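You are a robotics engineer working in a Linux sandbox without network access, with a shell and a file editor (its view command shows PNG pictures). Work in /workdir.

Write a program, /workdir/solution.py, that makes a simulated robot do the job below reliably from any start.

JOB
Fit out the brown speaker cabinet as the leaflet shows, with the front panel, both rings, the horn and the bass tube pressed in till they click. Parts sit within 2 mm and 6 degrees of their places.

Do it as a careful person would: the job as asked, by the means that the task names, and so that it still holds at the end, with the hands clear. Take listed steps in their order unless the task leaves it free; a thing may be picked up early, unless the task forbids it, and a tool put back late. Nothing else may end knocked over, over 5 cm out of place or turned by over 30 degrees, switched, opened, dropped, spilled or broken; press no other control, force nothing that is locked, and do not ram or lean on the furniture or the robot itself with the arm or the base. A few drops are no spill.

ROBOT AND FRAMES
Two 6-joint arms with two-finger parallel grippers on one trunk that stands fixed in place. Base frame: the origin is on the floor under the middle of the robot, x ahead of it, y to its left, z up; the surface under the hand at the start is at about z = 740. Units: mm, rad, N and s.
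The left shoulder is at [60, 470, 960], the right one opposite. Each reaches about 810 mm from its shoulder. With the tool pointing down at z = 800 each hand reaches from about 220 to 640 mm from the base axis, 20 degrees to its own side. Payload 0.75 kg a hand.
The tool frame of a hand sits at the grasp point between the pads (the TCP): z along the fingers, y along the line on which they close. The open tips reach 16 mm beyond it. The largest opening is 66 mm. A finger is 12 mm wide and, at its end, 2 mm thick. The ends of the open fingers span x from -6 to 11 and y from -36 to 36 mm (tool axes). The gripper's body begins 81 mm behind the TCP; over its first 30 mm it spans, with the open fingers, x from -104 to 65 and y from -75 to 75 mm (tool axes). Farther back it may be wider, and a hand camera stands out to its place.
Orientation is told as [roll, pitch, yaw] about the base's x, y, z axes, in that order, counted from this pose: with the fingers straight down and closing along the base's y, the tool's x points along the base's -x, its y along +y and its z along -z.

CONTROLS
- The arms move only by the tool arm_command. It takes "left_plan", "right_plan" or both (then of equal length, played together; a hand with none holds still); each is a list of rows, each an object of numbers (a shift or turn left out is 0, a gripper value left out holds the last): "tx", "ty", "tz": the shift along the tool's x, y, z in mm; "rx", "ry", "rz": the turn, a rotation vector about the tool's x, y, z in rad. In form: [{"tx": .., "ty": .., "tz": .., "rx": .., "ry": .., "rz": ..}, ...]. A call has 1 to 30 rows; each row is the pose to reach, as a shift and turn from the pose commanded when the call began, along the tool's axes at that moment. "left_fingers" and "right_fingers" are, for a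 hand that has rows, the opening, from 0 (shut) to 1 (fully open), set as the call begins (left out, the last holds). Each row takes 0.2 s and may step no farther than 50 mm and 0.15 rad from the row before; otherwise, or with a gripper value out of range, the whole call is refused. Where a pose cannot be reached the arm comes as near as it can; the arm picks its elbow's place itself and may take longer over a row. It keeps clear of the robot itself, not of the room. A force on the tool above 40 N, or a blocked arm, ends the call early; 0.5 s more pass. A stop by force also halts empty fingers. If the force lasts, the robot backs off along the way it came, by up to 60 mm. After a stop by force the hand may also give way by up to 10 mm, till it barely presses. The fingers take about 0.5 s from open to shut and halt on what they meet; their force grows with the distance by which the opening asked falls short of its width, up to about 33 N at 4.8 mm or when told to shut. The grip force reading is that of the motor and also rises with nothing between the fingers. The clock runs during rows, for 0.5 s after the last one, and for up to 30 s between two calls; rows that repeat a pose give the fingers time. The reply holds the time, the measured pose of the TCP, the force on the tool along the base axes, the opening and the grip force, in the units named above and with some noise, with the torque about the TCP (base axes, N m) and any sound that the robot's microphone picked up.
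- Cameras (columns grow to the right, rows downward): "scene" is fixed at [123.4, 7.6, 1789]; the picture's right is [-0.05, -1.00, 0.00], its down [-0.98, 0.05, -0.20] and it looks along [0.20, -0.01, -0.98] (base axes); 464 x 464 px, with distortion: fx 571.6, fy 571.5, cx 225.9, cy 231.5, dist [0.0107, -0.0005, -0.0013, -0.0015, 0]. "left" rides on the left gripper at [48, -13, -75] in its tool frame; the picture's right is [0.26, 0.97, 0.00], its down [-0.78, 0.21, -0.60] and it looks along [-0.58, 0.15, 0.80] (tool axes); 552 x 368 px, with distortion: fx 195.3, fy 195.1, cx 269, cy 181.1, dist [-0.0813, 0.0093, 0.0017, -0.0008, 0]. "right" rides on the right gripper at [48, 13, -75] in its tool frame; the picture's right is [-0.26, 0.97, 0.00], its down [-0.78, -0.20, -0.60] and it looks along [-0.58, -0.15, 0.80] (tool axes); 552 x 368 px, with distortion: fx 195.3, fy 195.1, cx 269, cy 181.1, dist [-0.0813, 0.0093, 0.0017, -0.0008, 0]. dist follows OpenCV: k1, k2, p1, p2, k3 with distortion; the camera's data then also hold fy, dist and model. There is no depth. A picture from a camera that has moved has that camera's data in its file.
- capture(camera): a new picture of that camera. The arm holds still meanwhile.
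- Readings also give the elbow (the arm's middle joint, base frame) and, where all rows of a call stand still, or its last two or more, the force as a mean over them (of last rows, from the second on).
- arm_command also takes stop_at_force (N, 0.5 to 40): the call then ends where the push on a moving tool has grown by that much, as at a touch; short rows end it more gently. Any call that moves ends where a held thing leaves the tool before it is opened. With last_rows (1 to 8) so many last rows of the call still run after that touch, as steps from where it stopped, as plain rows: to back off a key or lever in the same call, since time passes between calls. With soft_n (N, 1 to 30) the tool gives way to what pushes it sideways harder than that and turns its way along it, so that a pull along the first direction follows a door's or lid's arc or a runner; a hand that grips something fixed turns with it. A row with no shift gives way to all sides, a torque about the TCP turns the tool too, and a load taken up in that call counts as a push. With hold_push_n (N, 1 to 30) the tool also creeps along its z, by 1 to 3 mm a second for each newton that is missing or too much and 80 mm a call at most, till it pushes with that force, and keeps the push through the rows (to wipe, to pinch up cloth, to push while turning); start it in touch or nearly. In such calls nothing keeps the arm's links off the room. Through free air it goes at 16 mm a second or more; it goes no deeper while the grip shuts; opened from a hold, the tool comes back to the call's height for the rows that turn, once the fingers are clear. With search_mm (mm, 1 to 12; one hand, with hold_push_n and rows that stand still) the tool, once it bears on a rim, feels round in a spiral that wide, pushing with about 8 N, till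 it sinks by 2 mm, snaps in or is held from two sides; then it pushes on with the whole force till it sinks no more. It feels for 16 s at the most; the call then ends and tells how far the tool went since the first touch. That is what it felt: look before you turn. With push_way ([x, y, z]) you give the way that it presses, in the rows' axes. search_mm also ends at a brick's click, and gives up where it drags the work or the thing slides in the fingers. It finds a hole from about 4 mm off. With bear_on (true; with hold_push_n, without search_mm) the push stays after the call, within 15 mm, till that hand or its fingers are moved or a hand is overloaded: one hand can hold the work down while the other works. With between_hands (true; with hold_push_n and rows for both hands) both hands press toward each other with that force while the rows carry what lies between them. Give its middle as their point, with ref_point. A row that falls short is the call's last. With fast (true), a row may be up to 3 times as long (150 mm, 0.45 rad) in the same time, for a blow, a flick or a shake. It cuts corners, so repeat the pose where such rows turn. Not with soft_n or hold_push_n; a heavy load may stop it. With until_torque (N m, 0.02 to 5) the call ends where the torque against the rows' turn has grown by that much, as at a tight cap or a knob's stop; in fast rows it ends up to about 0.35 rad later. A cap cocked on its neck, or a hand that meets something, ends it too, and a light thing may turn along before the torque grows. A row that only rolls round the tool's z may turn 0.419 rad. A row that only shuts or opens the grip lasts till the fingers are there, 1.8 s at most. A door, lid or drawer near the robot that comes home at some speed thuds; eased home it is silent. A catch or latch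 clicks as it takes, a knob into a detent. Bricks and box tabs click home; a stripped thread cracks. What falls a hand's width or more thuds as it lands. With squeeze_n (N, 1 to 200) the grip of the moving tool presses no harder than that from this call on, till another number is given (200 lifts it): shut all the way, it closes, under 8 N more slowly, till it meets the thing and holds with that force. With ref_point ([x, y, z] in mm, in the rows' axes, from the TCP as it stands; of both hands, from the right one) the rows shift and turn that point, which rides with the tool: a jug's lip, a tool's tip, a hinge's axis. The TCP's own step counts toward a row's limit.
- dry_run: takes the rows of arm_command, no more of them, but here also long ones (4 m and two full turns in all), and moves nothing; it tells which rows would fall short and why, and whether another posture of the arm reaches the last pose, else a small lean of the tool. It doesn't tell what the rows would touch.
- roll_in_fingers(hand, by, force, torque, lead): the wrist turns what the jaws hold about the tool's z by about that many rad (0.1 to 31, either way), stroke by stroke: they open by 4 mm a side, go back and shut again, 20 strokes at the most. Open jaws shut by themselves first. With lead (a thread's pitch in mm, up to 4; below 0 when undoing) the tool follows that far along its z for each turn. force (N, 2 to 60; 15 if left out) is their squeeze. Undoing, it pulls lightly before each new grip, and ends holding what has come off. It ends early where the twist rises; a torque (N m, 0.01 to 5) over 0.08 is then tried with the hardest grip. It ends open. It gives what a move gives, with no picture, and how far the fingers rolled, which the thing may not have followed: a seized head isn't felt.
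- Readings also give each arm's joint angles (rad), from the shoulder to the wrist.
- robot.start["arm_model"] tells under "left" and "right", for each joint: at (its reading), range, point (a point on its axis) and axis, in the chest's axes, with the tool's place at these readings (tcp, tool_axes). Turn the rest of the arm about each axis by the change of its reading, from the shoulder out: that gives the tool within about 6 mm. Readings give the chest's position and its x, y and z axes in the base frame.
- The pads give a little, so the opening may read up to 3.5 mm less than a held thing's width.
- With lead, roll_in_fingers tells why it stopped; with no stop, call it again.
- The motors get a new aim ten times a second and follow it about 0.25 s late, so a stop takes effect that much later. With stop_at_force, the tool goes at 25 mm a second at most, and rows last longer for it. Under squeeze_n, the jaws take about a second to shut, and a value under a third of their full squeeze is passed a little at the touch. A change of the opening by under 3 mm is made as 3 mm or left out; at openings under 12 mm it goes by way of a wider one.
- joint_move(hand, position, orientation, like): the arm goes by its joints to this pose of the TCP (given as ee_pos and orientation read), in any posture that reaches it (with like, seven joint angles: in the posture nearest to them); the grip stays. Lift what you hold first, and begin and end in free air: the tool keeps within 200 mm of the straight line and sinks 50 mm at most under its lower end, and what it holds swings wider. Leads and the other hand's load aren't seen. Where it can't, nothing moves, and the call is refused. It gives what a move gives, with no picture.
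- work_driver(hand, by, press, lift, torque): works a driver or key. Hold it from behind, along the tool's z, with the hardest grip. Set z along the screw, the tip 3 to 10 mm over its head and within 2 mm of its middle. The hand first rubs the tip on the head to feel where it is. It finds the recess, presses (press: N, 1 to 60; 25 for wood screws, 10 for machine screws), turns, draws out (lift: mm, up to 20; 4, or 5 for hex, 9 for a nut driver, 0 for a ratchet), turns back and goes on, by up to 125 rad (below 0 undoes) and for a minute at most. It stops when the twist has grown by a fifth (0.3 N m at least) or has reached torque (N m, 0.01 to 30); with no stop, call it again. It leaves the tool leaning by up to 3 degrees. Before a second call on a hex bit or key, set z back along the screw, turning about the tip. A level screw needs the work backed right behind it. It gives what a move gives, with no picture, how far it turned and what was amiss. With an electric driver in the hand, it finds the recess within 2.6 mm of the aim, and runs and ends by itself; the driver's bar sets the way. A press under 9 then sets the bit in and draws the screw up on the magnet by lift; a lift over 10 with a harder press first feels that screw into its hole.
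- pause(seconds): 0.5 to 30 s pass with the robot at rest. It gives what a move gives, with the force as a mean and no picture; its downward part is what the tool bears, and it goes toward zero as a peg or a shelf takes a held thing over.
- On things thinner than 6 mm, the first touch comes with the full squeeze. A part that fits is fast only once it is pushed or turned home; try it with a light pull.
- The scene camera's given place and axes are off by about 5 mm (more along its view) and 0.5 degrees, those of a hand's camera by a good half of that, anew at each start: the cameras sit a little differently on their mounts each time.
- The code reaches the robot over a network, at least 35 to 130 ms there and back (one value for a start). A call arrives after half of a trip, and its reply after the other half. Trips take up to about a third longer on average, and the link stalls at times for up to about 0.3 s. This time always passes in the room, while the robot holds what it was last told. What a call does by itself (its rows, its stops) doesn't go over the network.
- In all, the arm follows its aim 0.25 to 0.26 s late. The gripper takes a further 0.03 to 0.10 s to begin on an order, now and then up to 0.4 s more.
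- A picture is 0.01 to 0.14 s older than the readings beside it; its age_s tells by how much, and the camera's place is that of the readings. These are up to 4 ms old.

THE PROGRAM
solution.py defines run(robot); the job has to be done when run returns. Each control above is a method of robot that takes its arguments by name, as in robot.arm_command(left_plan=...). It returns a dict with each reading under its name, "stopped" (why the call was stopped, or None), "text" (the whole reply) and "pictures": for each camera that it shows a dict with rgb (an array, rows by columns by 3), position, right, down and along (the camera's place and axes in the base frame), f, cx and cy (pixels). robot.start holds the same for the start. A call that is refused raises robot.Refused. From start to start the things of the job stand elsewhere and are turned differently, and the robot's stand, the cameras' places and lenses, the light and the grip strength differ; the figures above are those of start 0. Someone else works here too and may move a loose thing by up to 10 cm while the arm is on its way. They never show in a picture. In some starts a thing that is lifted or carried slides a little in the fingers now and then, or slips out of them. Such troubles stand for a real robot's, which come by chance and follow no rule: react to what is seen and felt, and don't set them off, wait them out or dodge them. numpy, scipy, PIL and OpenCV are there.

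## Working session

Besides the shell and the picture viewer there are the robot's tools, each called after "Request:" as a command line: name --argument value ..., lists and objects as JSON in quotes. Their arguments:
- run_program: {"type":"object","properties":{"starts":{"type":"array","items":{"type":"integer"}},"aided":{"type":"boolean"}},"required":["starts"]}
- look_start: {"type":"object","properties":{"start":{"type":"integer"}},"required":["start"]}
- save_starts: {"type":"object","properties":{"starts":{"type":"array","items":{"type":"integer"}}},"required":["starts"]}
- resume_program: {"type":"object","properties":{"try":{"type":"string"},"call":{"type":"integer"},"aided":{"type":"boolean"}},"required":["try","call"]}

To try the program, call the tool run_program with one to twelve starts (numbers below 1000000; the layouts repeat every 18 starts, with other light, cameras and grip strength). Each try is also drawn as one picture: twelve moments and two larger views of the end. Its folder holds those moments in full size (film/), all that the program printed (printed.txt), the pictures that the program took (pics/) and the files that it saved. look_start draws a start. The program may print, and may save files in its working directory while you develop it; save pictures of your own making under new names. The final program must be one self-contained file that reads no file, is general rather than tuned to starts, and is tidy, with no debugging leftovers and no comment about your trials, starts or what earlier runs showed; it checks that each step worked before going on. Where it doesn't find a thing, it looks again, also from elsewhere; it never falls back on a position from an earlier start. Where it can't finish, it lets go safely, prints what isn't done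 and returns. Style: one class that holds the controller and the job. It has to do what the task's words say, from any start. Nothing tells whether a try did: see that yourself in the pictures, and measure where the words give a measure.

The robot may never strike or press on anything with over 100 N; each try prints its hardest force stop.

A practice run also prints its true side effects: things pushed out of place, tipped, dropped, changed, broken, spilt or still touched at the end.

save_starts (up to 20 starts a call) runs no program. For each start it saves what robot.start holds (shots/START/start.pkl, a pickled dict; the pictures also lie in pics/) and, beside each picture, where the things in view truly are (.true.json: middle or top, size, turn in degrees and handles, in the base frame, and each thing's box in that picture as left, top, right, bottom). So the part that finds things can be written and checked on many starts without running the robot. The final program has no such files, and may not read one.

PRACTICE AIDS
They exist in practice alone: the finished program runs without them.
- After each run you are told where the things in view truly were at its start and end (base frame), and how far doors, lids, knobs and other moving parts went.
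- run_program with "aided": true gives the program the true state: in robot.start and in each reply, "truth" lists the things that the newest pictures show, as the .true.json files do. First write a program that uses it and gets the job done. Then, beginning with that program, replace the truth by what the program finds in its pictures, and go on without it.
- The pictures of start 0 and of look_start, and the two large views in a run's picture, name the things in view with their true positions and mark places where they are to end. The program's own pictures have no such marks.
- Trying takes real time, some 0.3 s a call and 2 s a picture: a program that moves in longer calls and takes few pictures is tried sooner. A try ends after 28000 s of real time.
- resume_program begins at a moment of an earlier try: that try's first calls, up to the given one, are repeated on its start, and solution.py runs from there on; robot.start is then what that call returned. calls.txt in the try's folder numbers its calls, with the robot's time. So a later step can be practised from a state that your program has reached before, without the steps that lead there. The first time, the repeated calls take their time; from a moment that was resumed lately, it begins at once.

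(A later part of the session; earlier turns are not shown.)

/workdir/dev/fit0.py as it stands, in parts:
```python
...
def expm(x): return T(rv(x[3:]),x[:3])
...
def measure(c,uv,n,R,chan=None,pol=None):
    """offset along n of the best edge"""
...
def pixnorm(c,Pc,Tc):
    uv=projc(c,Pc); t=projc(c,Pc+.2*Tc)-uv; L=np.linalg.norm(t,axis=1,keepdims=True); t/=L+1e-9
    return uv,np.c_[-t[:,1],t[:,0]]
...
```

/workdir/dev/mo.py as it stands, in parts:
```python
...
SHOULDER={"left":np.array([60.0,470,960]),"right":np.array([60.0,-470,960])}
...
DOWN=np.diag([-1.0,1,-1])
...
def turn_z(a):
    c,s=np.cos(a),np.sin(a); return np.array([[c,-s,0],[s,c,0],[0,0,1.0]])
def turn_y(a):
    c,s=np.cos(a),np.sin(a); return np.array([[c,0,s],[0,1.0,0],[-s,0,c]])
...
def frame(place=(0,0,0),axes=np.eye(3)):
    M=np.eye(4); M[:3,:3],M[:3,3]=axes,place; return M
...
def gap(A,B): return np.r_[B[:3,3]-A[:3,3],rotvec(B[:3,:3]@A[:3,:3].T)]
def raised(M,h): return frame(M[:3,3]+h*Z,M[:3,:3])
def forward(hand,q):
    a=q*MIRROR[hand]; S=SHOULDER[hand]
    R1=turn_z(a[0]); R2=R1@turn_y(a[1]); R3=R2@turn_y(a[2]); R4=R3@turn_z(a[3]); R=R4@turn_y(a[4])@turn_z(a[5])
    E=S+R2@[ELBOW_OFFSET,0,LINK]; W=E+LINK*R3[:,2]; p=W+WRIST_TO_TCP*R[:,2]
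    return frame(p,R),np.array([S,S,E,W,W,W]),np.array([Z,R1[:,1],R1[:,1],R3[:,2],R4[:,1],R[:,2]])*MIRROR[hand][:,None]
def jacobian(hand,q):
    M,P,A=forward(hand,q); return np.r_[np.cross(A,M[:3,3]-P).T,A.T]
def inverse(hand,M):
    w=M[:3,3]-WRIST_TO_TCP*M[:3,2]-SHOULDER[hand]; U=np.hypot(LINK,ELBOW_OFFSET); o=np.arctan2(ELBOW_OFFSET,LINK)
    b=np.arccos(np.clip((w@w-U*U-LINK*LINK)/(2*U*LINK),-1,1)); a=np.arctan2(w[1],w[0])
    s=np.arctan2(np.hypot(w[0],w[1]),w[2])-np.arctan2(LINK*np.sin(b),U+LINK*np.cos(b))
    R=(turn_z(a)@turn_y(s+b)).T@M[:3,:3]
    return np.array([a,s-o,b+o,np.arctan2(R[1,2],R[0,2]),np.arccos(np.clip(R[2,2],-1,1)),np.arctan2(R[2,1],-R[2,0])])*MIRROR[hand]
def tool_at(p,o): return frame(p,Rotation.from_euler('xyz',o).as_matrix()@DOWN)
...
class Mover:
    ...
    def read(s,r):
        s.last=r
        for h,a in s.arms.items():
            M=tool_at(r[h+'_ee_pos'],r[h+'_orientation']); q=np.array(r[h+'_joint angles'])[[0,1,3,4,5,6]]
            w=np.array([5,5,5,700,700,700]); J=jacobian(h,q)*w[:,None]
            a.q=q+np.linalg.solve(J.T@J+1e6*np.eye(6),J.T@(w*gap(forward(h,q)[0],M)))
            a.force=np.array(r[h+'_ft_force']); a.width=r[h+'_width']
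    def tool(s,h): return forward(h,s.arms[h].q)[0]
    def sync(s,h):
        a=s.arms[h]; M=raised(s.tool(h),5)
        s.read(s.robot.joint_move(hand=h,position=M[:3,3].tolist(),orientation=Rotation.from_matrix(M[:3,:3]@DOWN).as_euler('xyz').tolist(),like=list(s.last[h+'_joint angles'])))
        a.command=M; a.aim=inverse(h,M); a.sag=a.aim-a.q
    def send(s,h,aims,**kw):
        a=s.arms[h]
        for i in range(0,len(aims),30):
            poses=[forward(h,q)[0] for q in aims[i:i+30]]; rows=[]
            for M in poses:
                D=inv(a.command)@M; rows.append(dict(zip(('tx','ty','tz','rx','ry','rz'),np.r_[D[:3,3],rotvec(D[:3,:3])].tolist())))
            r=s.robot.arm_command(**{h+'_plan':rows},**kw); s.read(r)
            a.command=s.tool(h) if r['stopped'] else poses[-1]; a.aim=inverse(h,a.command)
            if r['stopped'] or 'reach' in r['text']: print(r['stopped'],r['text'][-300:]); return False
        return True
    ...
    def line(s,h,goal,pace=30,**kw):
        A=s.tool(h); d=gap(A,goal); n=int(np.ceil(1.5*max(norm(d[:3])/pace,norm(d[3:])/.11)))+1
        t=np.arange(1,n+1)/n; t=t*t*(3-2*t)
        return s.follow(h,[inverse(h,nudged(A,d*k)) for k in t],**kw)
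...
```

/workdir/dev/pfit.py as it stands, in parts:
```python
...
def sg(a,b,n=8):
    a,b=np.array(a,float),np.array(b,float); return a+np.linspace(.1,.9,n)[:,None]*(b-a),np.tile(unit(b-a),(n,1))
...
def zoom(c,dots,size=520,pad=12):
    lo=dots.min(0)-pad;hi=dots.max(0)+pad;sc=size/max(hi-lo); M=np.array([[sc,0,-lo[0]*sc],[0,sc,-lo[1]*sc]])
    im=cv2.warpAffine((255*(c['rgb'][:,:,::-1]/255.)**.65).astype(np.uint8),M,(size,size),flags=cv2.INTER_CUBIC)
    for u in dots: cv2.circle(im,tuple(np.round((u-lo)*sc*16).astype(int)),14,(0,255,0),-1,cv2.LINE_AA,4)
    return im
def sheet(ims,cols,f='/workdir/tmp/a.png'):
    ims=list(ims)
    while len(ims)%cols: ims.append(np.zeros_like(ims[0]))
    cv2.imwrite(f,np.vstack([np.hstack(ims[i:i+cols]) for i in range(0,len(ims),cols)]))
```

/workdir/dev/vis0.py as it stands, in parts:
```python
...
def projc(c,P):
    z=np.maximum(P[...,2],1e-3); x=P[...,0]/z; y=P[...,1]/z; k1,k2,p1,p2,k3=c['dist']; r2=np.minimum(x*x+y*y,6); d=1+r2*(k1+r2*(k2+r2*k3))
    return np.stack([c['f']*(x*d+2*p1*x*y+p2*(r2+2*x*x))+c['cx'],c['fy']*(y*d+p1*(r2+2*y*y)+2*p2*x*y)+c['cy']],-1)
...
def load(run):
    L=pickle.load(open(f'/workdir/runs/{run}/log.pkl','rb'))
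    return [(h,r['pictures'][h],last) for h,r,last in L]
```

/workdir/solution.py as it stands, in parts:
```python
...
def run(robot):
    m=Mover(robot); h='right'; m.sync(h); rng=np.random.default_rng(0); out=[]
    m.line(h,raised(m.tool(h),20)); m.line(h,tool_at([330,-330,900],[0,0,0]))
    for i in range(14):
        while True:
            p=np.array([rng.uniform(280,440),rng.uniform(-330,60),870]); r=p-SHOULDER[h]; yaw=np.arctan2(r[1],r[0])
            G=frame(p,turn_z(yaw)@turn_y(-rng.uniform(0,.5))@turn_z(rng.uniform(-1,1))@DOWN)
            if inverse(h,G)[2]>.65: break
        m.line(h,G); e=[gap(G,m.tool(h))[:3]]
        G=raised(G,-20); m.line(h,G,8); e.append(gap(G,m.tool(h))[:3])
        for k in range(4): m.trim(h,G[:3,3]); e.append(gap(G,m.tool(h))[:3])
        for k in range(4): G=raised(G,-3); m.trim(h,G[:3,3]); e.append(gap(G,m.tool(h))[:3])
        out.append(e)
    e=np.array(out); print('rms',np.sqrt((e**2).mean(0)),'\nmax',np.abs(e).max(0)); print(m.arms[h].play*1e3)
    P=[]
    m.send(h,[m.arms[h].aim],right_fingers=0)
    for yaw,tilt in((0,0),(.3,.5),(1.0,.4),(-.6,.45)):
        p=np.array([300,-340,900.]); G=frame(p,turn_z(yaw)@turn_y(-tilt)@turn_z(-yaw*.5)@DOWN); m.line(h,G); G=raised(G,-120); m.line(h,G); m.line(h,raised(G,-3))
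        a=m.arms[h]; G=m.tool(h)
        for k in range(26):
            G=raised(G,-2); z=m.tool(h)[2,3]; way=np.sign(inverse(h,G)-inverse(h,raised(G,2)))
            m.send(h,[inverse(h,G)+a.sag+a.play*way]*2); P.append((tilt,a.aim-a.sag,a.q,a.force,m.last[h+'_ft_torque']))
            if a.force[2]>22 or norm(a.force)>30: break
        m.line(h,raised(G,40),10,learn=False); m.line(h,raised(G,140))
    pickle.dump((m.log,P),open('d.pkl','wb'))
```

Request:
run_program --starts '[1]'

```text
start 1: the program crashed; ended at 244 s after 115 calls; force stops 0; side effects: none; picture: runs/010_start1/film.png
truly, at the start (base frame, mm): brown speaker cabinet middle [404.0, -158.0, 771.0], turned -94.0 degrees; green crossover board middle [326.0, 110.0, 751.0], turned -36.0 degrees; foam block middle [403.0, 51.0, 758.0], turned -66.0 degrees; cabinet brace middle [461.0, 40.0, 768.0], turned -90.0 degrees; cabinet brace middle [509.0, 40.0, 768.0], turned -90.0 degrees; woofer middle [320.0, -409.0, 756.0], turned 57.0 degrees; woofer middle [414.0, -375.0, 756.0], turned 90.0 degrees; tweeter middle [582.0, -308.0, 752.0], turned -97.0 degrees; grey front panel middle [390.0, -273.0, 748.0], turned -87.0 degrees; silver trim ring middle [329.0, -50.0, 745.0], turned -95.0 degrees; silver trim ring middle [414.0, -40.0, 745.0], turned -84.0 degrees; red tweeter horn middle [497.0, -71.0, 747.0], turned -87.0 degrees; black bass tube middle [488.0, 127.0, 754.0], turned 176.0 degrees; speaker leaflet middle [604.0, -49.0, 887.0], turned -90.0 degrees; orange scrap tray middle [445.0, -500.0, 751.0], turned -90.0 degrees; brace stand middle [485.0, 40.0, 748.0], turned -90.0 degrees
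truly, at the end (base frame, mm): brown speaker cabinet middle [404.0, -158.0, 771.0], turned -94.0 degrees; green crossover board middle [326.0, 110.0, 751.0], turned -36.0 degrees; foam block middle [403.0, 51.0, 758.0], turned -66.0 degrees; cabinet brace middle [461.0, 40.0, 768.0], turned -90.0 degrees; cabinet brace middle [509.0, 40.0, 768.0], turned -90.0 degrees; woofer middle [320.0, -409.0, 756.0], turned 57.0 degrees; woofer middle [414.0, -375.0, 756.0], turned 90.0 degrees; tweeter middle [582.0, -308.0, 752.0], turned -97.0 degrees; grey front panel middle [390.0, -273.0, 748.0], turned -87.0 degrees; silver trim ring middle [329.0, -50.0, 745.0], turned -95.0 degrees; silver trim ring middle [414.0, -40.0, 745.0], turned -84.0 degrees; red tweeter horn middle [497.0, -71.0, 747.0], turned -87.0 degrees; black bass tube middle [488.0, 127.0, 754.0], turned 176.0 degrees; brace stand middle [485.0, 40.0, 748.0], turned -90.0 degrees; speaker leaflet middle [604.0, -49.0, 887.0], turned -90.0 degrees; black heat sink middle [375.0, 245.0, 758.0], turned -82.0 degrees
None ight hand out of reach, approached as far as the arm can: row 19 (row 19: the arm would meet the other arm; short by 3.0 mm and 0.07 rad)
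right joints allow a turn about the tool's z of: [2.094, -0.698]
chest position: [0.1, 0.1, 960.0]
chest axes: [[1.0, 0.0, 0.0], [0.0, 1.0, 0.0], [0.0, 0.0, 1.0]]
None ght hand out of reach, approached as far as the arm can: row 11 (row 11: the arm would meet the other arm; short by 8.0 mm and 0.035 rad)
right joints allow a turn about the tool's z of: [3.142, -2.967]
chest position: [0.1, 0.1, 960.0]
chest axes: [[1.0, 0.0, 0.0], [0.0, 1.0, 0.0], [0.0, 0.0, 1.0]]
Traceback (most recent call last):
  File "solution.py", line 13, in run
    G=raised(G,-20); m.line(h,G,8); e.append(gap(G,m.tool(h))[:3])
                     ~~~~~~^^^^^^^
  File "/workdir/dev/mo.py", line 79, in line
    return s.follow(h,[inverse(h,nudged(A,d*k)) for k in t],**kw)
           ~~~~~~~~^^^^^^^^^^^^^^^^^^^^^^^^^^^^^^^^^^^^^^^^^^^^^^
  File "/workdir/dev/mo.py", line 69, in follow
    ok=s.send(h,[first]+aims+[aims[-1]]*hold+[path[-1]+a.sag])
  File "/workdir/dev/mo.py", line 59, in send
    r=s.robot.arm_command(**{h+'_plan':rows},**kw); s.read(r)
Refused: row 1 steps farther than a row can; nothing moved
```

```bash
cd /workdir; python3 - <<'E'
s=open('dev/mo.py').read()
s=s.replace("""        a=s.arms[h]
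        for i in range(0,len(aims),30):""","""        a=s.arms[h]; fine=[a.aim]
        for q in aims:
            d=gap(forward(h,fine[-1])[0],forward(h,q)[0]); fine+=list(np.linspace(fine[-1],q,int(max(norm(d[:3])/45,norm(d[3:])/.135))+2)[1:])
        aims=fine[1:]
        for i in range(0,len(aims),30):""")
s=s.replace("print(r['stopped'],r['text'][-300:])","print(r['stopped'],[l for l in r['text'].split('\\n') if 'reach' in l])")
open('dev/mo.py','w').write(s)
s=open('solution.py').read()
s=s.replace("    m.line(h,raised(m.tool(h),20));","    m.sync('left'); m.line('left',tool_at([260,450,1000],[0,0,0]))\n    m.line(h,raised(m.tool(h),20));")
s=s.replace("((0,0),(.3,.5),(1.0,.4),(-.6,.45))","((0,0),(.2,.45),(-1.0,.35),(-.4,.4))").replace("[300,-340,900.]","[510,-385,900.]")
open('solution.py','w').write(s)
E
```

```text
(no output)
```

Request:
run_program --starts '[1]'

```text
start 1: the program ran to its end; ended at 427 s after 227 calls; force stops 0; side effects: none; picture: runs/011_start1/film.png
truly, at the start (base frame, mm): brown speaker cabinet middle [404.0, -158.0, 771.0], turned -94.0 degrees; green crossover board middle [326.0, 110.0, 751.0], turned -36.0 degrees; foam block middle [403.0, 51.0, 758.0], turned -66.0 degrees; cabinet brace middle [461.0, 40.0, 768.0], turned -90.0 degrees; cabinet brace middle [509.0, 40.0, 768.0], turned -90.0 degrees; woofer middle [320.0, -409.0, 756.0], turned 57.0 degrees; woofer middle [414.0, -375.0, 756.0], turned 90.0 degrees; tweeter middle [582.0, -308.0, 752.0], turned -97.0 degrees; grey front panel middle [390.0, -273.0, 748.0], turned -87.0 degrees; silver trim ring middle [329.0, -50.0, 745.0], turned -95.0 degrees; silver trim ring middle [414.0, -40.0, 745.0], turned -84.0 degrees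; red tweeter horn middle [497.0, -71.0, 747.0], turned -87.0 degrees; black bass tube middle [488.0, 127.0, 754.0], turned 176.0 degrees; speaker leaflet middle [604.0, -49.0, 887.0], turned -90.0 degrees; orange scrap tray middle [445.0, -500.0, 751.0], turned -90.0 degrees; brace stand middle [485.0, 40.0, 748.0], turned -90.0 degrees
truly, at the end (base frame, mm): brown speaker cabinet middle [404.0, -158.0, 771.0], turned -94.0 degrees; green crossover board middle [326.0, 110.0, 751.0], turned -36.0 degrees; foam block middle [403.0, 51.0, 758.0], turned -66.0 degrees; cabinet brace middle [461.0, 40.0, 768.0], turned -90.0 degrees; cabinet brace middle [509.0, 40.0, 768.0], turned -90.0 degrees; woofer middle [320.0, -409.0, 756.0], turned 57.0 degrees; woofer middle [414.0, -375.0, 756.0], turned 90.0 degrees; tweeter middle [582.0, -308.0, 752.0], turned -97.0 degrees; grey front panel middle [390.0, -273.0, 748.0], turned -87.0 degrees; silver trim ring middle [329.0, -50.0, 745.0], turned -95.0 degrees; silver trim ring middle [414.0, -40.0, 745.0], turned -84.0 degrees; red tweeter horn middle [497.0, -71.0, 747.0], turned -87.0 degrees; black bass tube middle [488.0, 127.0, 754.0], turned 176.0 degrees; orange scrap tray middle [445.0, -500.0, 751.0], turned -90.0 degrees; corroded phone board middle [456.0, -590.0, 755.0], turned -90.0 degrees; blue capacitor middle [305.0, 415.0, 756.0], turned -55.0 degrees
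rms [[1.25 1.42 3.05]
 [1.51 1.03 1.6 ]
 [1.31 1.11 1.81]
 [0.91 1.36 1.46]
 [0.91 1.01 1.18]
 [0.77 0.96 1.12]
 [0.87 0.68 0.91]
 [0.8  0.95 0.9 ]
 [0.78 0.72 0.76]
 [0.79 0.94 0.66]] 
max [[3.48 2.65 5.99]
 [3.56 2.2  3.79]
 [2.31 2.08 3.81]
 [1.45 2.72 3.15]
 [2.33 2.14 2.54]
 [1.32 1.89 2.17]
 [1.88 1.21 1.64]
 [1.7  1.61 2.34]
 [1.35 1.34 1.51]
 [1.5  2.24 1.18]]
[ 5.56 10.84  7.19  1.41  2.33  4.5 ]
```

```bash
cd /workdir; python3 - <<'E'
import sys,pickle; sys.path.insert(0,'/workdir/dev')
from mo import *
np.set_printoptions(precision=1,suppress=True,linewidth=220)
log,P=pickle.load(open('runs/011_start1/d.pkl','rb'))
for h,q0,qt,way,aim,q,sag,play,F in log[33:75]:
    print('want',(qt-q0)[:3]*1e3,'got',(q-q0)[:5]*1e3,'lag',(aim-q)[:3]*1e3,'sag',sag[:3]*1e3,'play',play[:3]*1e3,F)
print()
for i,(tilt,aim,q,F,Tq) in enumerate(P):
    J=jacobian('right',q); J[:3]/=1000
    if norm(F)>9: print(tilt,(aim-q)*1e3,forward('right',q)[0][:3,3],F,Tq,(J.T@np.r_[F,Tq]).round(1))
E
```

```text
want [-618.1 -611.   887.2] got [-618.2 -621.3  881.3  -10.  -249.5] lag [ -5.6 -25.8   1.9] sag [  0.  -22.5 -11.2] play [ 5.8 13.6  7.4] [-0.9 -0.6 -0.5]
want [ 0.2 58.9 26.5] got [  0.8  64.7  30.8  15.7 -61.4] lag [ 5.3 -4.4 -2.4] sag [  0.2 -12.2  -5.4] play [ 5.8 13.6  7.4] [-0.7  0.1 -1.5]
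want [-3.4 -4.9 -6.9] got [-4.1 -7.3 -9.5 -0.9 -4.5] lag [ -5.4 -26.5 -13.3] sag [ -0.3 -16.   -8.5] play [ 5.8 12.9  7.3] [0.8 1.1 0. ]
want [0.9 1.6 4.9] got [ 2.6  7.9  5.2 -6.8  1.6] lag [ 4.  -8.7 -0.7] sag [  0.  -15.   -7.3] play [ 5.7 12.5  6.9] [ 1.   1.  -2.9]
want [ 0.  -5.9 -1.1] got [ -0.5 -12.1  -1.1   0.7  -2.1] lag [ -0.1 -22.6 -14.3] sag [ -0.6 -17.1  -7.4] play [ 5.5 11.6  6.8] [ 1.2 -0.4  0.4]
want [0.  5.8 1. ] got [-0.5  5.8  2.3  3.7  0.1] lag [-0.1 -4.5 -1.8] sag [ -0.6 -15.2  -7.4] play [ 5.5 10.8  6.8] [-0.5 -0.8 -0.4]
want [ 0.   9.7 -4. ] got [ 0.1 10.5 -2.3  9.7 -0.6] lag [ -0.6  -5.2 -16.2] sag [ -0.6 -15.2  -7.8] play [ 5.5 10.7  6.7] [-1.1  0.7 -0.5]
want [-2.3  8.8 -4.2] got [-6.8  8.9 -3.8  7.1  2.1] lag [ -1.5  -4.9 -15.6] sag [ -0.6 -15.4  -8.3] play [ 5.5 10.7  6.9] [-1.1 -0.1 -0.3]
want [ 3.  10.1 -4.4] got [ 0.4  9.4 -3.3 -7.1 -3.7] lag [  8.2  -4.1 -16.4] sag [  0.8 -15.4  -8.4] play [ 4.9 10.7  7. ] [ 0.7 -0.4 -0.2]
want [ 4.1  9.7 -2.1] got [ 2.1  8.  -2.9  5.5 -0.1] lag [  8.7  -2.8 -14.9] sag [  1.6 -15.2  -8.7] play [ 5.2 10.7  7. ] [-1.9  0.9 -0.7]
want [ 376.7  324.1 -700.9] got [ 379.3  328.3 -699.8  -27.6  569.1] lag [  4.9  -8.1 -16.6] sag [  2.1 -14.8  -8.5] play [ 5.4 10.8  7. ] [ 0.4 -0.1  0.7]
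want [-2.6 25.7 20.9] got [ -5.   29.3  14.7  -0.1 -52.6] lag [ -3.4 -11.7   3.7] sag [ -0.5 -18.9  -9.6] play [ 5.4 10.8  7. ] [ 0.7 -0.9  0.4]
want [ 3.4 -3.5  6.1] got [ 2.  -0.6  9.9 -1.4 -3.2] lag [  7.4 -34.7  -1.9] sag [  0.9 -21.   -6.1] play [ 5.1 10.8  7.9] [-1.1 -1.1 -0.2]
want [ 1.9 -4.1 -1.6] got [ 2.1 -0.1 -6.7  2.7 -4.9] lag [  6.4 -37.7  -9.9] sag [  1.4 -22.3  -7.5] play [ 5.2 11.4  7.6] [ 2.7  2.4 -0.5]
want [-1.1 -5.7  8.6] got [-1.8 -5.   6.8  0.2 -0.3] lag [ -3.1 -36.2   2.8] sag [  1.3 -23.6  -5.7] play [ 5.2 11.9  6.7] [ 1.2 -0.1 -0.4]
want [ 0.7 -0.8  2. ] got [ 0.5 -2.   4.5 -1.3 -2.1] lag [  6.8 -34.5  -0.8] sag [  1.6 -23.7  -5.2] play [ 5.1 12.   6.9] [-0.6 -0.6 -0.3]
want [ 0.5  7.9 -3.5] got [-0.1  3.4 -0.7  0.6  2.1] lag [  7.4  -7.1 -15.3] sag [  1.6 -23.4  -5.9] play [ 5.1 11.9  6.7] [-2.  -2.8 -0.6]
want [ 0.5 12.6 -6.7] got [ 0.8 11.6 -2.8  0.8 -0.5] lag [  6.6  -8.3 -17.8] sag [  1.8 -22.   -6.7] play [ 5.2 12.7  7.1] [-2.2 -2.1 -1. ]
want [-0.6  8.3 -6.2] got [-0.6  5.9 -1.2 -1.5 -4.1] lag [ -3.5  -6.4 -20.4] sag [  1.7 -21.7  -7.8] play [ 5.1 12.9  7.6] [-0.8 -1.1 -0.7]
want [ 0.5  8.5 -4.8] got [ 0.8  5.8 -0.5 -0.1 -7.5] lag [  6.5  -5.2 -21.4] sag [  1.7 -21.1  -9.1] play [ 5.1 13.1  8.1] [-1.9 -0.9 -0.6]
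want [ -78.6 -726.8  981.9] got [ -76.1 -741.4  979.9    6.7 -450.2] lag [ -6.  -19.1   0.3] sag [  1.6 -20.4 -10.1] play [ 5.1 13.4  8.4] [-1.7 -0.4  0.5]
want [-2.5 78.6 28.2] got [ -5.   87.7  28.8 -17.4 -85.6] lag [-3.5 -1.5 -0.3] sag [-0.9 -5.8 -8.2] play [ 5.1 13.3  8.4] [ 1.3 -0.6 -1.6]
want [ 6.1 -9.  -0.7] got [  5.5 -17.   -6.2   3.3   0.1] lag [  6.7 -17.  -11.5] sag [  1.  -12.4  -8.6] play [ 5.1 12.5  8.4] [-0.1  0.1  0.4]
want [0.  7.8 5.5] got [-0.1 15.5  5.4 -5.3  7.3] lag [ 1.4 -5.   1.7] sag [ 1.3 -8.7 -5.9] play [ 5.2 11.4  7.4] [ 0.9  0.  -1.2]
want [ 1.2 -5.8 -3.7] got [ 0.5 -7.5 -4.3  8.8 -2.5] lag [  7.2 -20.3 -12.7] sag [  1.3 -11.6  -5.9] play [ 5.2 10.4  7.5] [-0.8  0.4 -0.5]
want [-1.6  1.1  1.8] got [-1.2  3.6  2.3  2.   5.2] lag [-4.1 -3.3  1.3] sag [  1.6 -11.   -5.7] play [ 5.3 10.1  7.4] [-0.8 -1.  -0.9]
want [-0.9 12.4 -6.7] got [-0.6 10.2 -1.9  8.7  0.1] lag [ -4.2   0.2 -18. ] sag [  1.4 -11.7  -5.8] play [5.3 9.8 7.3] [-0.2 -0.6 -2.2]
want [-2.6 15.7 -8.7] got [ -3.3  19.5 -10.9  12.5   2. ] lag [ -3.3  -4.9 -13. ] sag [  1.4 -11.1  -7.2] play [ 5.3 10.   8. ] [ 0.5  1.2 -0.5]
want [-2.5 10.1 -2.5] got [-2.8  9.3 -3.2 -3.7  1.7] lag [ -3.4  -1.8 -13.6] sag [  1.6 -12.3  -6.5] play [5.3 9.7 7.8] [ 0.  -0.1 -0.5]
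want [ 1.2 14.7 -4. ] got [ 0.4 17.3 -3.   8.8  3.2] lag [  7.7  -4.8 -15.1] sag [  1.7 -12.1  -6.3] play [5.3 9.8 7.7] [-0.6 -1.1 -0.4]
want [  43.8  213.7 -376.5] got [  46.   218.2 -375.1  -25.8  -58.7] lag [ -5.7  -7.8 -15.8] sag [  2.  -12.9  -6.6] play [5.4 9.6 7.8] [0.8 0.9 0.3]
want [-2.2 43.7 16.2] got [ -4.7  42.3  13.5  25.6 -55.9] lag [-3.2 -6.3  2.5] sag [ -0.2 -17.3  -8. ] play [5.4 9.6 7.8] [-0.7  0.  -0.6]
want [ 0.   2.4 -1. ] got [-0.   0.8 -0.6 -1.8  1.5] lag [  1.3  -5.3 -15. ] sag [  1.3 -16.5  -6.4] play [5.4 9.6 8.2] [ 0.7 -0.1 -0.6]
want [ 0.   1.8 -1.2] got [ 0.4  2.5 -1.2 -0.1  0.3] lag [  0.9  -6.9 -14.8] sag [  1.3 -15.8  -6.6] play [5.4 9.7 8.2] [ 0.6  1.4 -2.1]
want [-0.4 -0.7  0. ] got [-0.6 -0.7  0.1 -2.6 -7.1] lag [ -3.9 -25.8  -6.6] sag [  1.3 -16.1  -6.6] play [5.4 9.7 8.2] [1.6 0.8 0. ]
want [ 0.6 -0.9  3.3] got [ 2.  -1.8  5.1 -2.1 -0.5] lag [  5.4 -24.8  -0.2] sag [  1.4 -16.1  -6.6] play [5.4 9.7 8.2] [ 0.1 -0.6  0.1]
want [-1.1  9.6 -4.1] got [-2.1  6.6 -3.6 -3.5  0.6] lag [ -3.3  -3.3 -15.6] sag [  0.8 -15.8  -7.2] play [5.1 9.5 7.9] [ 1.7 -0.4 -1. ]
want [ 1.4 11.8 -3.4] got [ 3.3  9.9 -2.8 10.6  2.8] lag [  4.2  -3.2 -15.9] sag [  1.1 -15.   -7.3] play [5.  9.9 8. ] [-0.7  0.2  0.2]
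want [-3.3 11.  -4.5] got [-0.2 10.9 -1.6  1.5 -3.3] lag [ -7.3  -4.3 -18.4] sag [  0.5 -14.5  -7.5] play [ 4.7 10.2  8. ] [-0.9 -0.1  0.3]
want [-3.2  8.5 -4. ] got [ -0.4   9.5  -4.9 -13.5   0.2] lag [ -8.3  -5.3 -15.6] sag [ -0.4 -14.5  -8.2] play [ 5.1 10.2  8.3] [-1.8  0.5 -0.4]
want [ 135.7  190.1 -498.9] got [ 132.   194.1 -498.6  -11.8  439.9] lag [  7.9  -8.7 -16.5] sag [ -1.1 -14.7  -8. ] play [ 5.4 10.1  8.2] [ 0.  -0.3  0.7]
want [ 3.7 29.6 19. ] got [  4.8  28.9  18.2   4.3 -59.4] lag [ 6.7 -7.9  0.7] sag [  2.5 -18.7  -8.3] play [ 5.4 10.1  8.2] [1.7 0.9 0.3]

0 [ -0.1  13.7   4.3   1.7 -17.8  -1.5] [ 510.2 -385.5  756.3] [-8.2 -2.3  8.7] [0.04, 0.14, -0.02] [-0.4 -2.1  1.6 -0.   1.8  0. ]
0 [ -0.4  18.1   4.1   3.  -22.1  -1.9] [ 510.2 -385.6  756.3] [-9.5 -1.5 12.9] [-0.01, 0.19, 0.02] [ 0.1 -3.8  1.2  0.   2.1 -0. ]
0 [ -0.4  22.4   4.1   3.  -26.2  -1.8] [ 510.2 -385.6  756.2] [-10.3  -1.8  14.6] [0.01, 0.18, 0.02] [ 0.1 -4.4  1.1  0.   2.3 -0. ]
0 [ -0.5  26.7   3.8   3.3 -30.4  -1.3] [ 510.2 -385.5  756.2] [-11.8  -3.8  19.9] [-0.02, 0.31, -0.01] [-0.7 -6.3  0.8 -0.2  2.8  0. ]
0 [ -0.3  31.2   3.6   3.4 -34.5  -1.2] [ 510.3 -385.6  756.2] [-14.3  -3.1  22.2] [-0.01, 0.34, 0.04] [-0.1 -6.9  1.2 -0.1  3.3 -0. ]
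0.45 [  0.4  20.2  -7.7  15.5  -5.4 -14.8] [ 510.1 -385.2  758.6] [-7.9 -2.5 10.8] [-0.01, 0.22, -0.01] [-0.5 -3.1  1.  -0.   0.8  0. ]
0.45 [  0.5  25.2  -8.2  15.2  -7.2 -15.3] [ 510.6 -385.1  758.6] [-9.8 -0.9 14.2] [-0.01, 0.29, 0.02] [ 0.4 -4.3  0.9  0.   0.8  0. ]
0.45 [  0.5  29.8  -8.9  16.6 -10.5 -15.3] [ 510.6 -385.   758.3] [-14.5  -3.1  20.5] [-0.07, 0.38, -0.03] [-0.2 -6.   1.5  0.   1.3  0. ]
0.45 [  0.5  35.2  -9.3  18.2 -15.4 -17.8] [ 510.7 -385.   758.2] [-15.9  -2.5  23.5] [-0.09, 0.39, -0.02] [ 0.2 -7.1  1.3  0.   1.2  0. ]
0.35 [ 1.2 15.5 -3.9 -8.2 -7.7 12.6] [ 511.8 -384.4  755.9] [-7.9 -1.1  8.4] [-0.02, 0.1, 0.04] [ 0.2 -2.1  1.4  0.2  1.5 -0.1]
0.35 [  0.8  19.8  -4.1  -8.6 -11.2  13.7] [ 512.  -384.4  755.7] [-8.6 -1.7 10.4] [0.07, 0.15, 0.05] [ 0.  -2.8  1.3  0.1  1.7 -0.1]
0.35 [  0.3  23.7  -3.7  -9.2 -15.7  15.9] [ 512.1 -384.4  755.6] [-11.1  -1.4  13.7] [0.04, 0.18, 0.02] [ 0.3 -3.8  1.5  0.2  2.1 -0.1]
0.35 [ -0.2  28.2  -3.9 -10.3 -20.5  17.3] [ 512.1 -384.4  755.6] [-13.5  -1.5  17.6] [0.08, 0.26, 0.01] [ 0.5 -5.1  1.6  0.3  2.5 -0.1]
0.35 [ -0.5  32.1  -4.  -10.8 -24.6  18.6] [ 512.2 -384.5  755.4] [-17.1  -2.5  21.8] [0.06, 0.29, 0.05] [ 0.4 -6.2  2.2  0.3  3.3 -0.1]
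0.35 [ -1.8  36.9  -5.5 -11.1 -28.9  19.7] [ 511.8 -384.4  755.3] [-18.4  -1.9  25.1] [0.1, 0.33, 0.05] [ 0.8 -7.5  2.   0.3  3.4 -0.1]
0.4 [-0.8 21.2 -6.2 -8.9 -4.9  8.1] [ 507.9 -385.7  757. ] [-5.8 -1.4  7.6] [0.0, 0.12, 0.03] [-0.1 -2.1  0.8  0.   0.8 -0. ]
0.4 [-1.9 26.1 -6.9 -8.7 -9.   8.2] [ 508.  -385.6  756.9] [-9.6 -1.8 13.7] [-0.02, 0.19, 0.03] [ 0.  -4.   1.   0.   1.3 -0.1]
0.4 [ -2.2  30.3  -7.1  -9.7 -12.7  10.4] [ 508.2 -385.8  756.7] [-13.5  -2.9  18.4] [-0.01, 0.29, 0.03] [-0.1 -5.3  1.7  0.1  1.9 -0.1]
0.4 [ -3.7  34.4  -7.6  -2.8 -16.3   1.8] [ 508.7 -385.8  756.6] [-17.3  -2.8  23.8] [-0.05, 0.4, 0.01] [ 0.2 -6.9  2.   0.2  2.3 -0.1]
```

```bash
cd /workdir; cat > solution.py <<'E'
import sys,pickle; sys.path.insert(0,'/workdir/dev')
from mo import *
np.set_printoptions(precision=2,suppress=True,linewidth=200)
def run(robot):
    m=Mover(robot); h='right'; m.sync(h); rng=np.random.default_rng(1); a=m.arms[h]; LOG=[]
    m.sync('left'); m.line('left',tool_at([260,450,1000],[0,0,0]))
    m.line(h,raised(m.tool(h),20)); m.line(h,tool_at([330,-330,900],[0,0,0]))
    def step(v,point):
        J=jacobian(h,a.q)[:3,:3]; d=np.linalg.solve(J,point-m.tool(h)[:3,3]); q0=a.q; aim0=a.aim.copy()
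        way=np.sign(d)*(np.abs(d)*norm(J,axis=0)>.2); d=d*np.abs(way)
        f=lambda x:np.r_[x,aim0[3:]]; base=q0[:3]+a.sag[:3]; pl=a.play[:3]*way
        if v=='plain': rows=[f(base+pl+d)]
        if v=='ramp': rows=[f(base+pl*.8)]+[f(base+pl+d*k/2) for k in(1,2,2,2)]+[f(base+d)]
        if v=='slow': rows=[f(base+pl*k) for k in(.4,.8)]+[f(base+pl+d*k/8) for k in range(1,9)]
        if v=='creep':
            T=max(1.,np.abs(d/(.065*.75*a.play[:3])).max()); n=int(min(T,5.6)/.2)
            rows=[f(base+d/T/.065+d*k/n*n*.2/T) for k in range(n)]
        m.send(h,rows); LOG.append((v,q0,d,np.array(rows),a.q,a.sag.copy(),a.play.copy()))
        if v!='creep':
            for j in np.nonzero(way)[0]:
                P=a.doubt[j]+np.diag([.0004**2,.0002**2]); H=np.array([1,way[j]]); K=P@H/(H@P@H+.0018**2); e=K*(q0[j]+d[j]-a.q[j]); a.sag[j]+=e[0]; a.play[j]+=e[1]; a.doubt[j]=P-np.outer(K,H@P)
        return np.r_[m.tool(h)[:3,3]-point,(a.q-q0)[3:5]*1e3]
    out={}
    for i in range(24):
        while True:
            p=np.array([rng.uniform(280,440),rng.uniform(-330,60),880]); r=p-SHOULDER[h]; yaw=np.arctan2(r[1],r[0])
            G=frame(p,turn_z(yaw)@turn_y(-rng.uniform(0,.5))@turn_z(rng.uniform(-1,1))@DOWN)
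            if inverse(h,G)[2]>.65: break
        a.sag[3:]=0; a.play[3:]=.002; a.doubt[3:]=0
        m.line(h,G); G=raised(G,-20); a.sag[3:]=0; m.line(h,G,8); v=('plain','ramp','slow','creep')[i%4]; e=[]
        for k in range(4): e.append(step(v,G[:3,3]))
        for k in range(5): G=raised(G,-(1 if v=='creep' else 2.5)); e.append(step(v,G[:3,3]))
        out.setdefault(v,[]).append(e)
    for v,e in out.items():
        e=np.array(e); print(v,'hold',np.sqrt((e[:,1:4]**2).mean((0,1))),'descend',np.sqrt((e[:,4:]**2).mean((0,1))))
    pickle.dump((m.log,LOG),open('d.pkl','wb'))
E
```

```text
(no output)
```

Request:
run_program --starts '[3]'

```text
start 3: the program ran to its end; ended at 766 s after 270 calls; force stops 0; side effects: none; picture: runs/012_start3/film.png
truly, at the start (base frame, mm): brown speaker cabinet middle [427.0, -9.0, 771.0], turned -91.0 degrees; green crossover board middle [363.0, 205.0, 751.0], turned -172.0 degrees; foam block middle [299.0, 267.0, 758.0], turned -96.0 degrees; cabinet brace middle [485.0, 229.0, 768.0], turned -82.0 degrees; cabinet brace middle [532.0, 236.0, 768.0], turned -82.0 degrees; woofer middle [380.0, -250.0, 756.0], turned 68.0 degrees; woofer middle [495.0, -265.0, 756.0], turned 95.0 degrees; tweeter middle [289.0, -254.0, 752.0], turned -166.0 degrees; grey front panel middle [395.0, -135.0, 748.0], turned -78.0 degrees; silver trim ring middle [295.0, 81.0, 745.0], turned -98.0 degrees; silver trim ring middle [390.0, 122.0, 745.0], turned -101.0 degrees; red tweeter horn middle [468.0, 134.0, 747.0], turned -111.0 degrees; black bass tube middle [295.0, 178.0, 754.0], turned 102.0 degrees; orange scrap tray middle [445.0, -350.0, 751.0], turned -90.0 degrees; speaker leaflet middle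 [631.0, 30.0, 887.0], turned -90.0 degrees; brace stand middle [508.0, 232.0, 748.0], turned -82.0 degrees
truly, at the end (base frame, mm): brown speaker cabinet middle [427.0, -9.0, 771.0], turned -91.0 degrees; green crossover board middle [363.0, 205.0, 751.0], turned -172.0 degrees; foam block middle [299.0, 267.0, 758.0], turned -96.0 degrees; cabinet brace middle [485.0, 229.0, 768.0], turned -82.0 degrees; cabinet brace middle [532.0, 236.0, 768.0], turned -82.0 degrees; woofer middle [380.0, -250.0, 756.0], turned 68.0 degrees; woofer middle [495.0, -265.0, 756.0], turned 95.0 degrees; tweeter middle [289.0, -254.0, 752.0], turned -166.0 degrees; grey front panel middle [395.0, -135.0, 748.0], turned -78.0 degrees; silver trim ring middle [295.0, 81.0, 745.0], turned -98.0 degrees; silver trim ring middle [390.0, 122.0, 745.0], turned -101.0 degrees; red tweeter horn middle [468.0, 134.0, 747.0], turned -111.0 degrees; black bass tube middle [295.0, 178.0, 754.0], turned 102.0 degrees; orange scrap tray middle [445.0, -350.0, 751.0], turned -90.0 degrees; red fuse middle [310.0, 445.0, 756.0], turned -90.0 degrees; blue capacitor middle [305.0, 510.0, 756.0], turned -140.0 degrees
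plain hold [0.36 0.37 0.63 1.84 1.57] descend [0.35 0.49 0.52 3.44 2.52]
ramp hold [0.68 0.95 1.14 4.2  3.44] descend [0.86 0.78 0.65 5.07 3.88]
slow hold [0.73 0.43 0.86 4.15 2.93] descend [0.69 1.01 1.03 3.94 3.83]
creep hold [0.73 0.66 0.85 3.1  3.78] descend [0.65 0.86 2.73 3.95 4.59]
```

```bash
cd /workdir; cat > tmp/f2.py <<'E'
import sys; sys.path.insert(0,'/workdir/dev')
from pfit import *
L=[x for x in load('006_start10') if x[0]!='scene'][:10]
def nominal(h):
    s=1 if h=='right' else -1
    return T(Rot.from_matrix(np.array([[-s*.256,-.776,-.577],[.967,-s*.205,-s*.153],[0,-.597,.802]])).as_matrix(),[48,13*s,-75])
HE={'right':np.r_[2.4,1.6,-2.5,np.radians([-.02,.23,.03])],'left':np.r_[-4.7,-.6,4.4,np.radians([-.18,.1,.02])]}
par=dict(xa0=-3,xa1=-21,y0=0,y1=2,xc0=8,xc1=19,yc0=2.5,yc1=14,zt=16,xb0=8,xb1=19)
names=list(par)
def lines(g,w,s):
    f=lambda x,y,z:(x,s*(w/2+y),z)
    return dict(A=sg(f(g['xa0'],g['y0'],16),f(g['xa1'],g['y1'],-45),30),C=sg(f(g['xc0'],g['yc0'],16),f(g['xc1'],g['yc1'],-18),20),
      B=sg(f(g['xb0'],g['y0'],16),f(g['xb1'],g['y0']+(g['y1']-g['y0'])*34/61,-18),20),D=sg(f(g['xa0']+1,g['y0'],g['zt']),f(g['xb0']-1,g['y0'],g['zt']),5))
def pts(x,i):
    h,c,last=L[i]; g=dict(zip(names,x[12:])); M=inv(expm(HE[h]+x[(h=='left')*6:][:6])@nominal(h)); w=last[h+'_width']-.1; P=[];Tn=[];nm=[]
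    for s in(1,-1):
        near=(s==1)==(h=='right')
        for k,(p,t) in lines(g,w,s).items():
            if k==('B' if near else 'C'): continue
            P.append(p);Tn.append(t);nm+=[k+'nf'[not near]]*len(p)
    return ap(M,np.vstack(P)),np.vstack(Tn)@M[:3,:3].T,np.array(nm)
x=np.r_[np.zeros(12),list(par.values())]; x0=x.copy(); V=[0,1,2,5,6,7]
for R in(9,7,5,3,2,1.5,1.5):
    obs=[]
    for i in V:
        c=L[i][1]; Pc,Tc,nm=pts(x,i); uv,n=pixnorm(c,Pc,Tc); d,g=measure(c,uv,n,R); k=g>12; obs.append((i,k,uv+d[:,None]*n,n,nm))
    def f(x): return np.r_[np.concatenate([((projc(L[i][1],pts(x,i)[0])-u)*n).sum(1)[k] for i,k,u,n,nm in obs])/.2,x[:12]/np.tile([.6]*3+[.002]*3,2),(x-x0)[12:]/8]
    r=least_squares(f,x,loss='cauchy',f_scale=R); x=r.x
print(x[:12].reshape(2,6)*[1,1,1,57,57,57]); print({k:round(v,2) for k,v in zip(names,x[12:])}); print(np.sqrt(np.diag(inv(r.jac.T@r.jac))))
N=np.concatenate([nm[k] for i,k,u,n,nm in obs]); e=r.fun[:len(N)]*.2; print({k:(int((N==k).sum()),round(np.median(abs(e[N==k])),2)) for k in set(N)})
ims=[]
for i in(0,2,5,7):
    uv=projc(L[i][1],pts(x,i)[0]); ims.append(zoom(L[i][1],uv,800))
sheet(ims,2)
E
python3 tmp/f2.py
```

```text
[[-0.237 -0.619  0.061 -0.097 -0.012 -0.184]
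 [ 0.281 -0.041 -0.189 -0.107  0.015 -0.333]]
{'xa0': np.float64(-2.06), 'xa1': np.float64(-24.03), 'y0': np.float64(0.05), 'y1': np.float64(6.12), 'xc0': np.float64(8.22), 'xc1': np.float64(14.48), 'yc0': np.float64(1.15), 'yc1': np.float64(17.13), 'zt': np.float64(16.15), 'xb0': np.float64(8.34), 'xb1': np.float64(18.12)}
[0.476 0.026 0.336 0.001 0.002 0.001 0.476 0.023 0.338 0.001 0.002 0.001 0.496 0.52  0.05  0.072 0.525 0.506 0.586 0.433 0.412 0.488 0.489]
{np.str_('Af'): (166, np.float64(0.12)), np.str_('Bf'): (118, np.float64(0.26)), np.str_('Dn'): (29, np.float64(0.12)), np.str_('Df'): (30, np.float64(0.15)), np.str_('An'): (177, np.float64(0.11)), np.str_('Cn'): (106, np.float64(0.08))}
```

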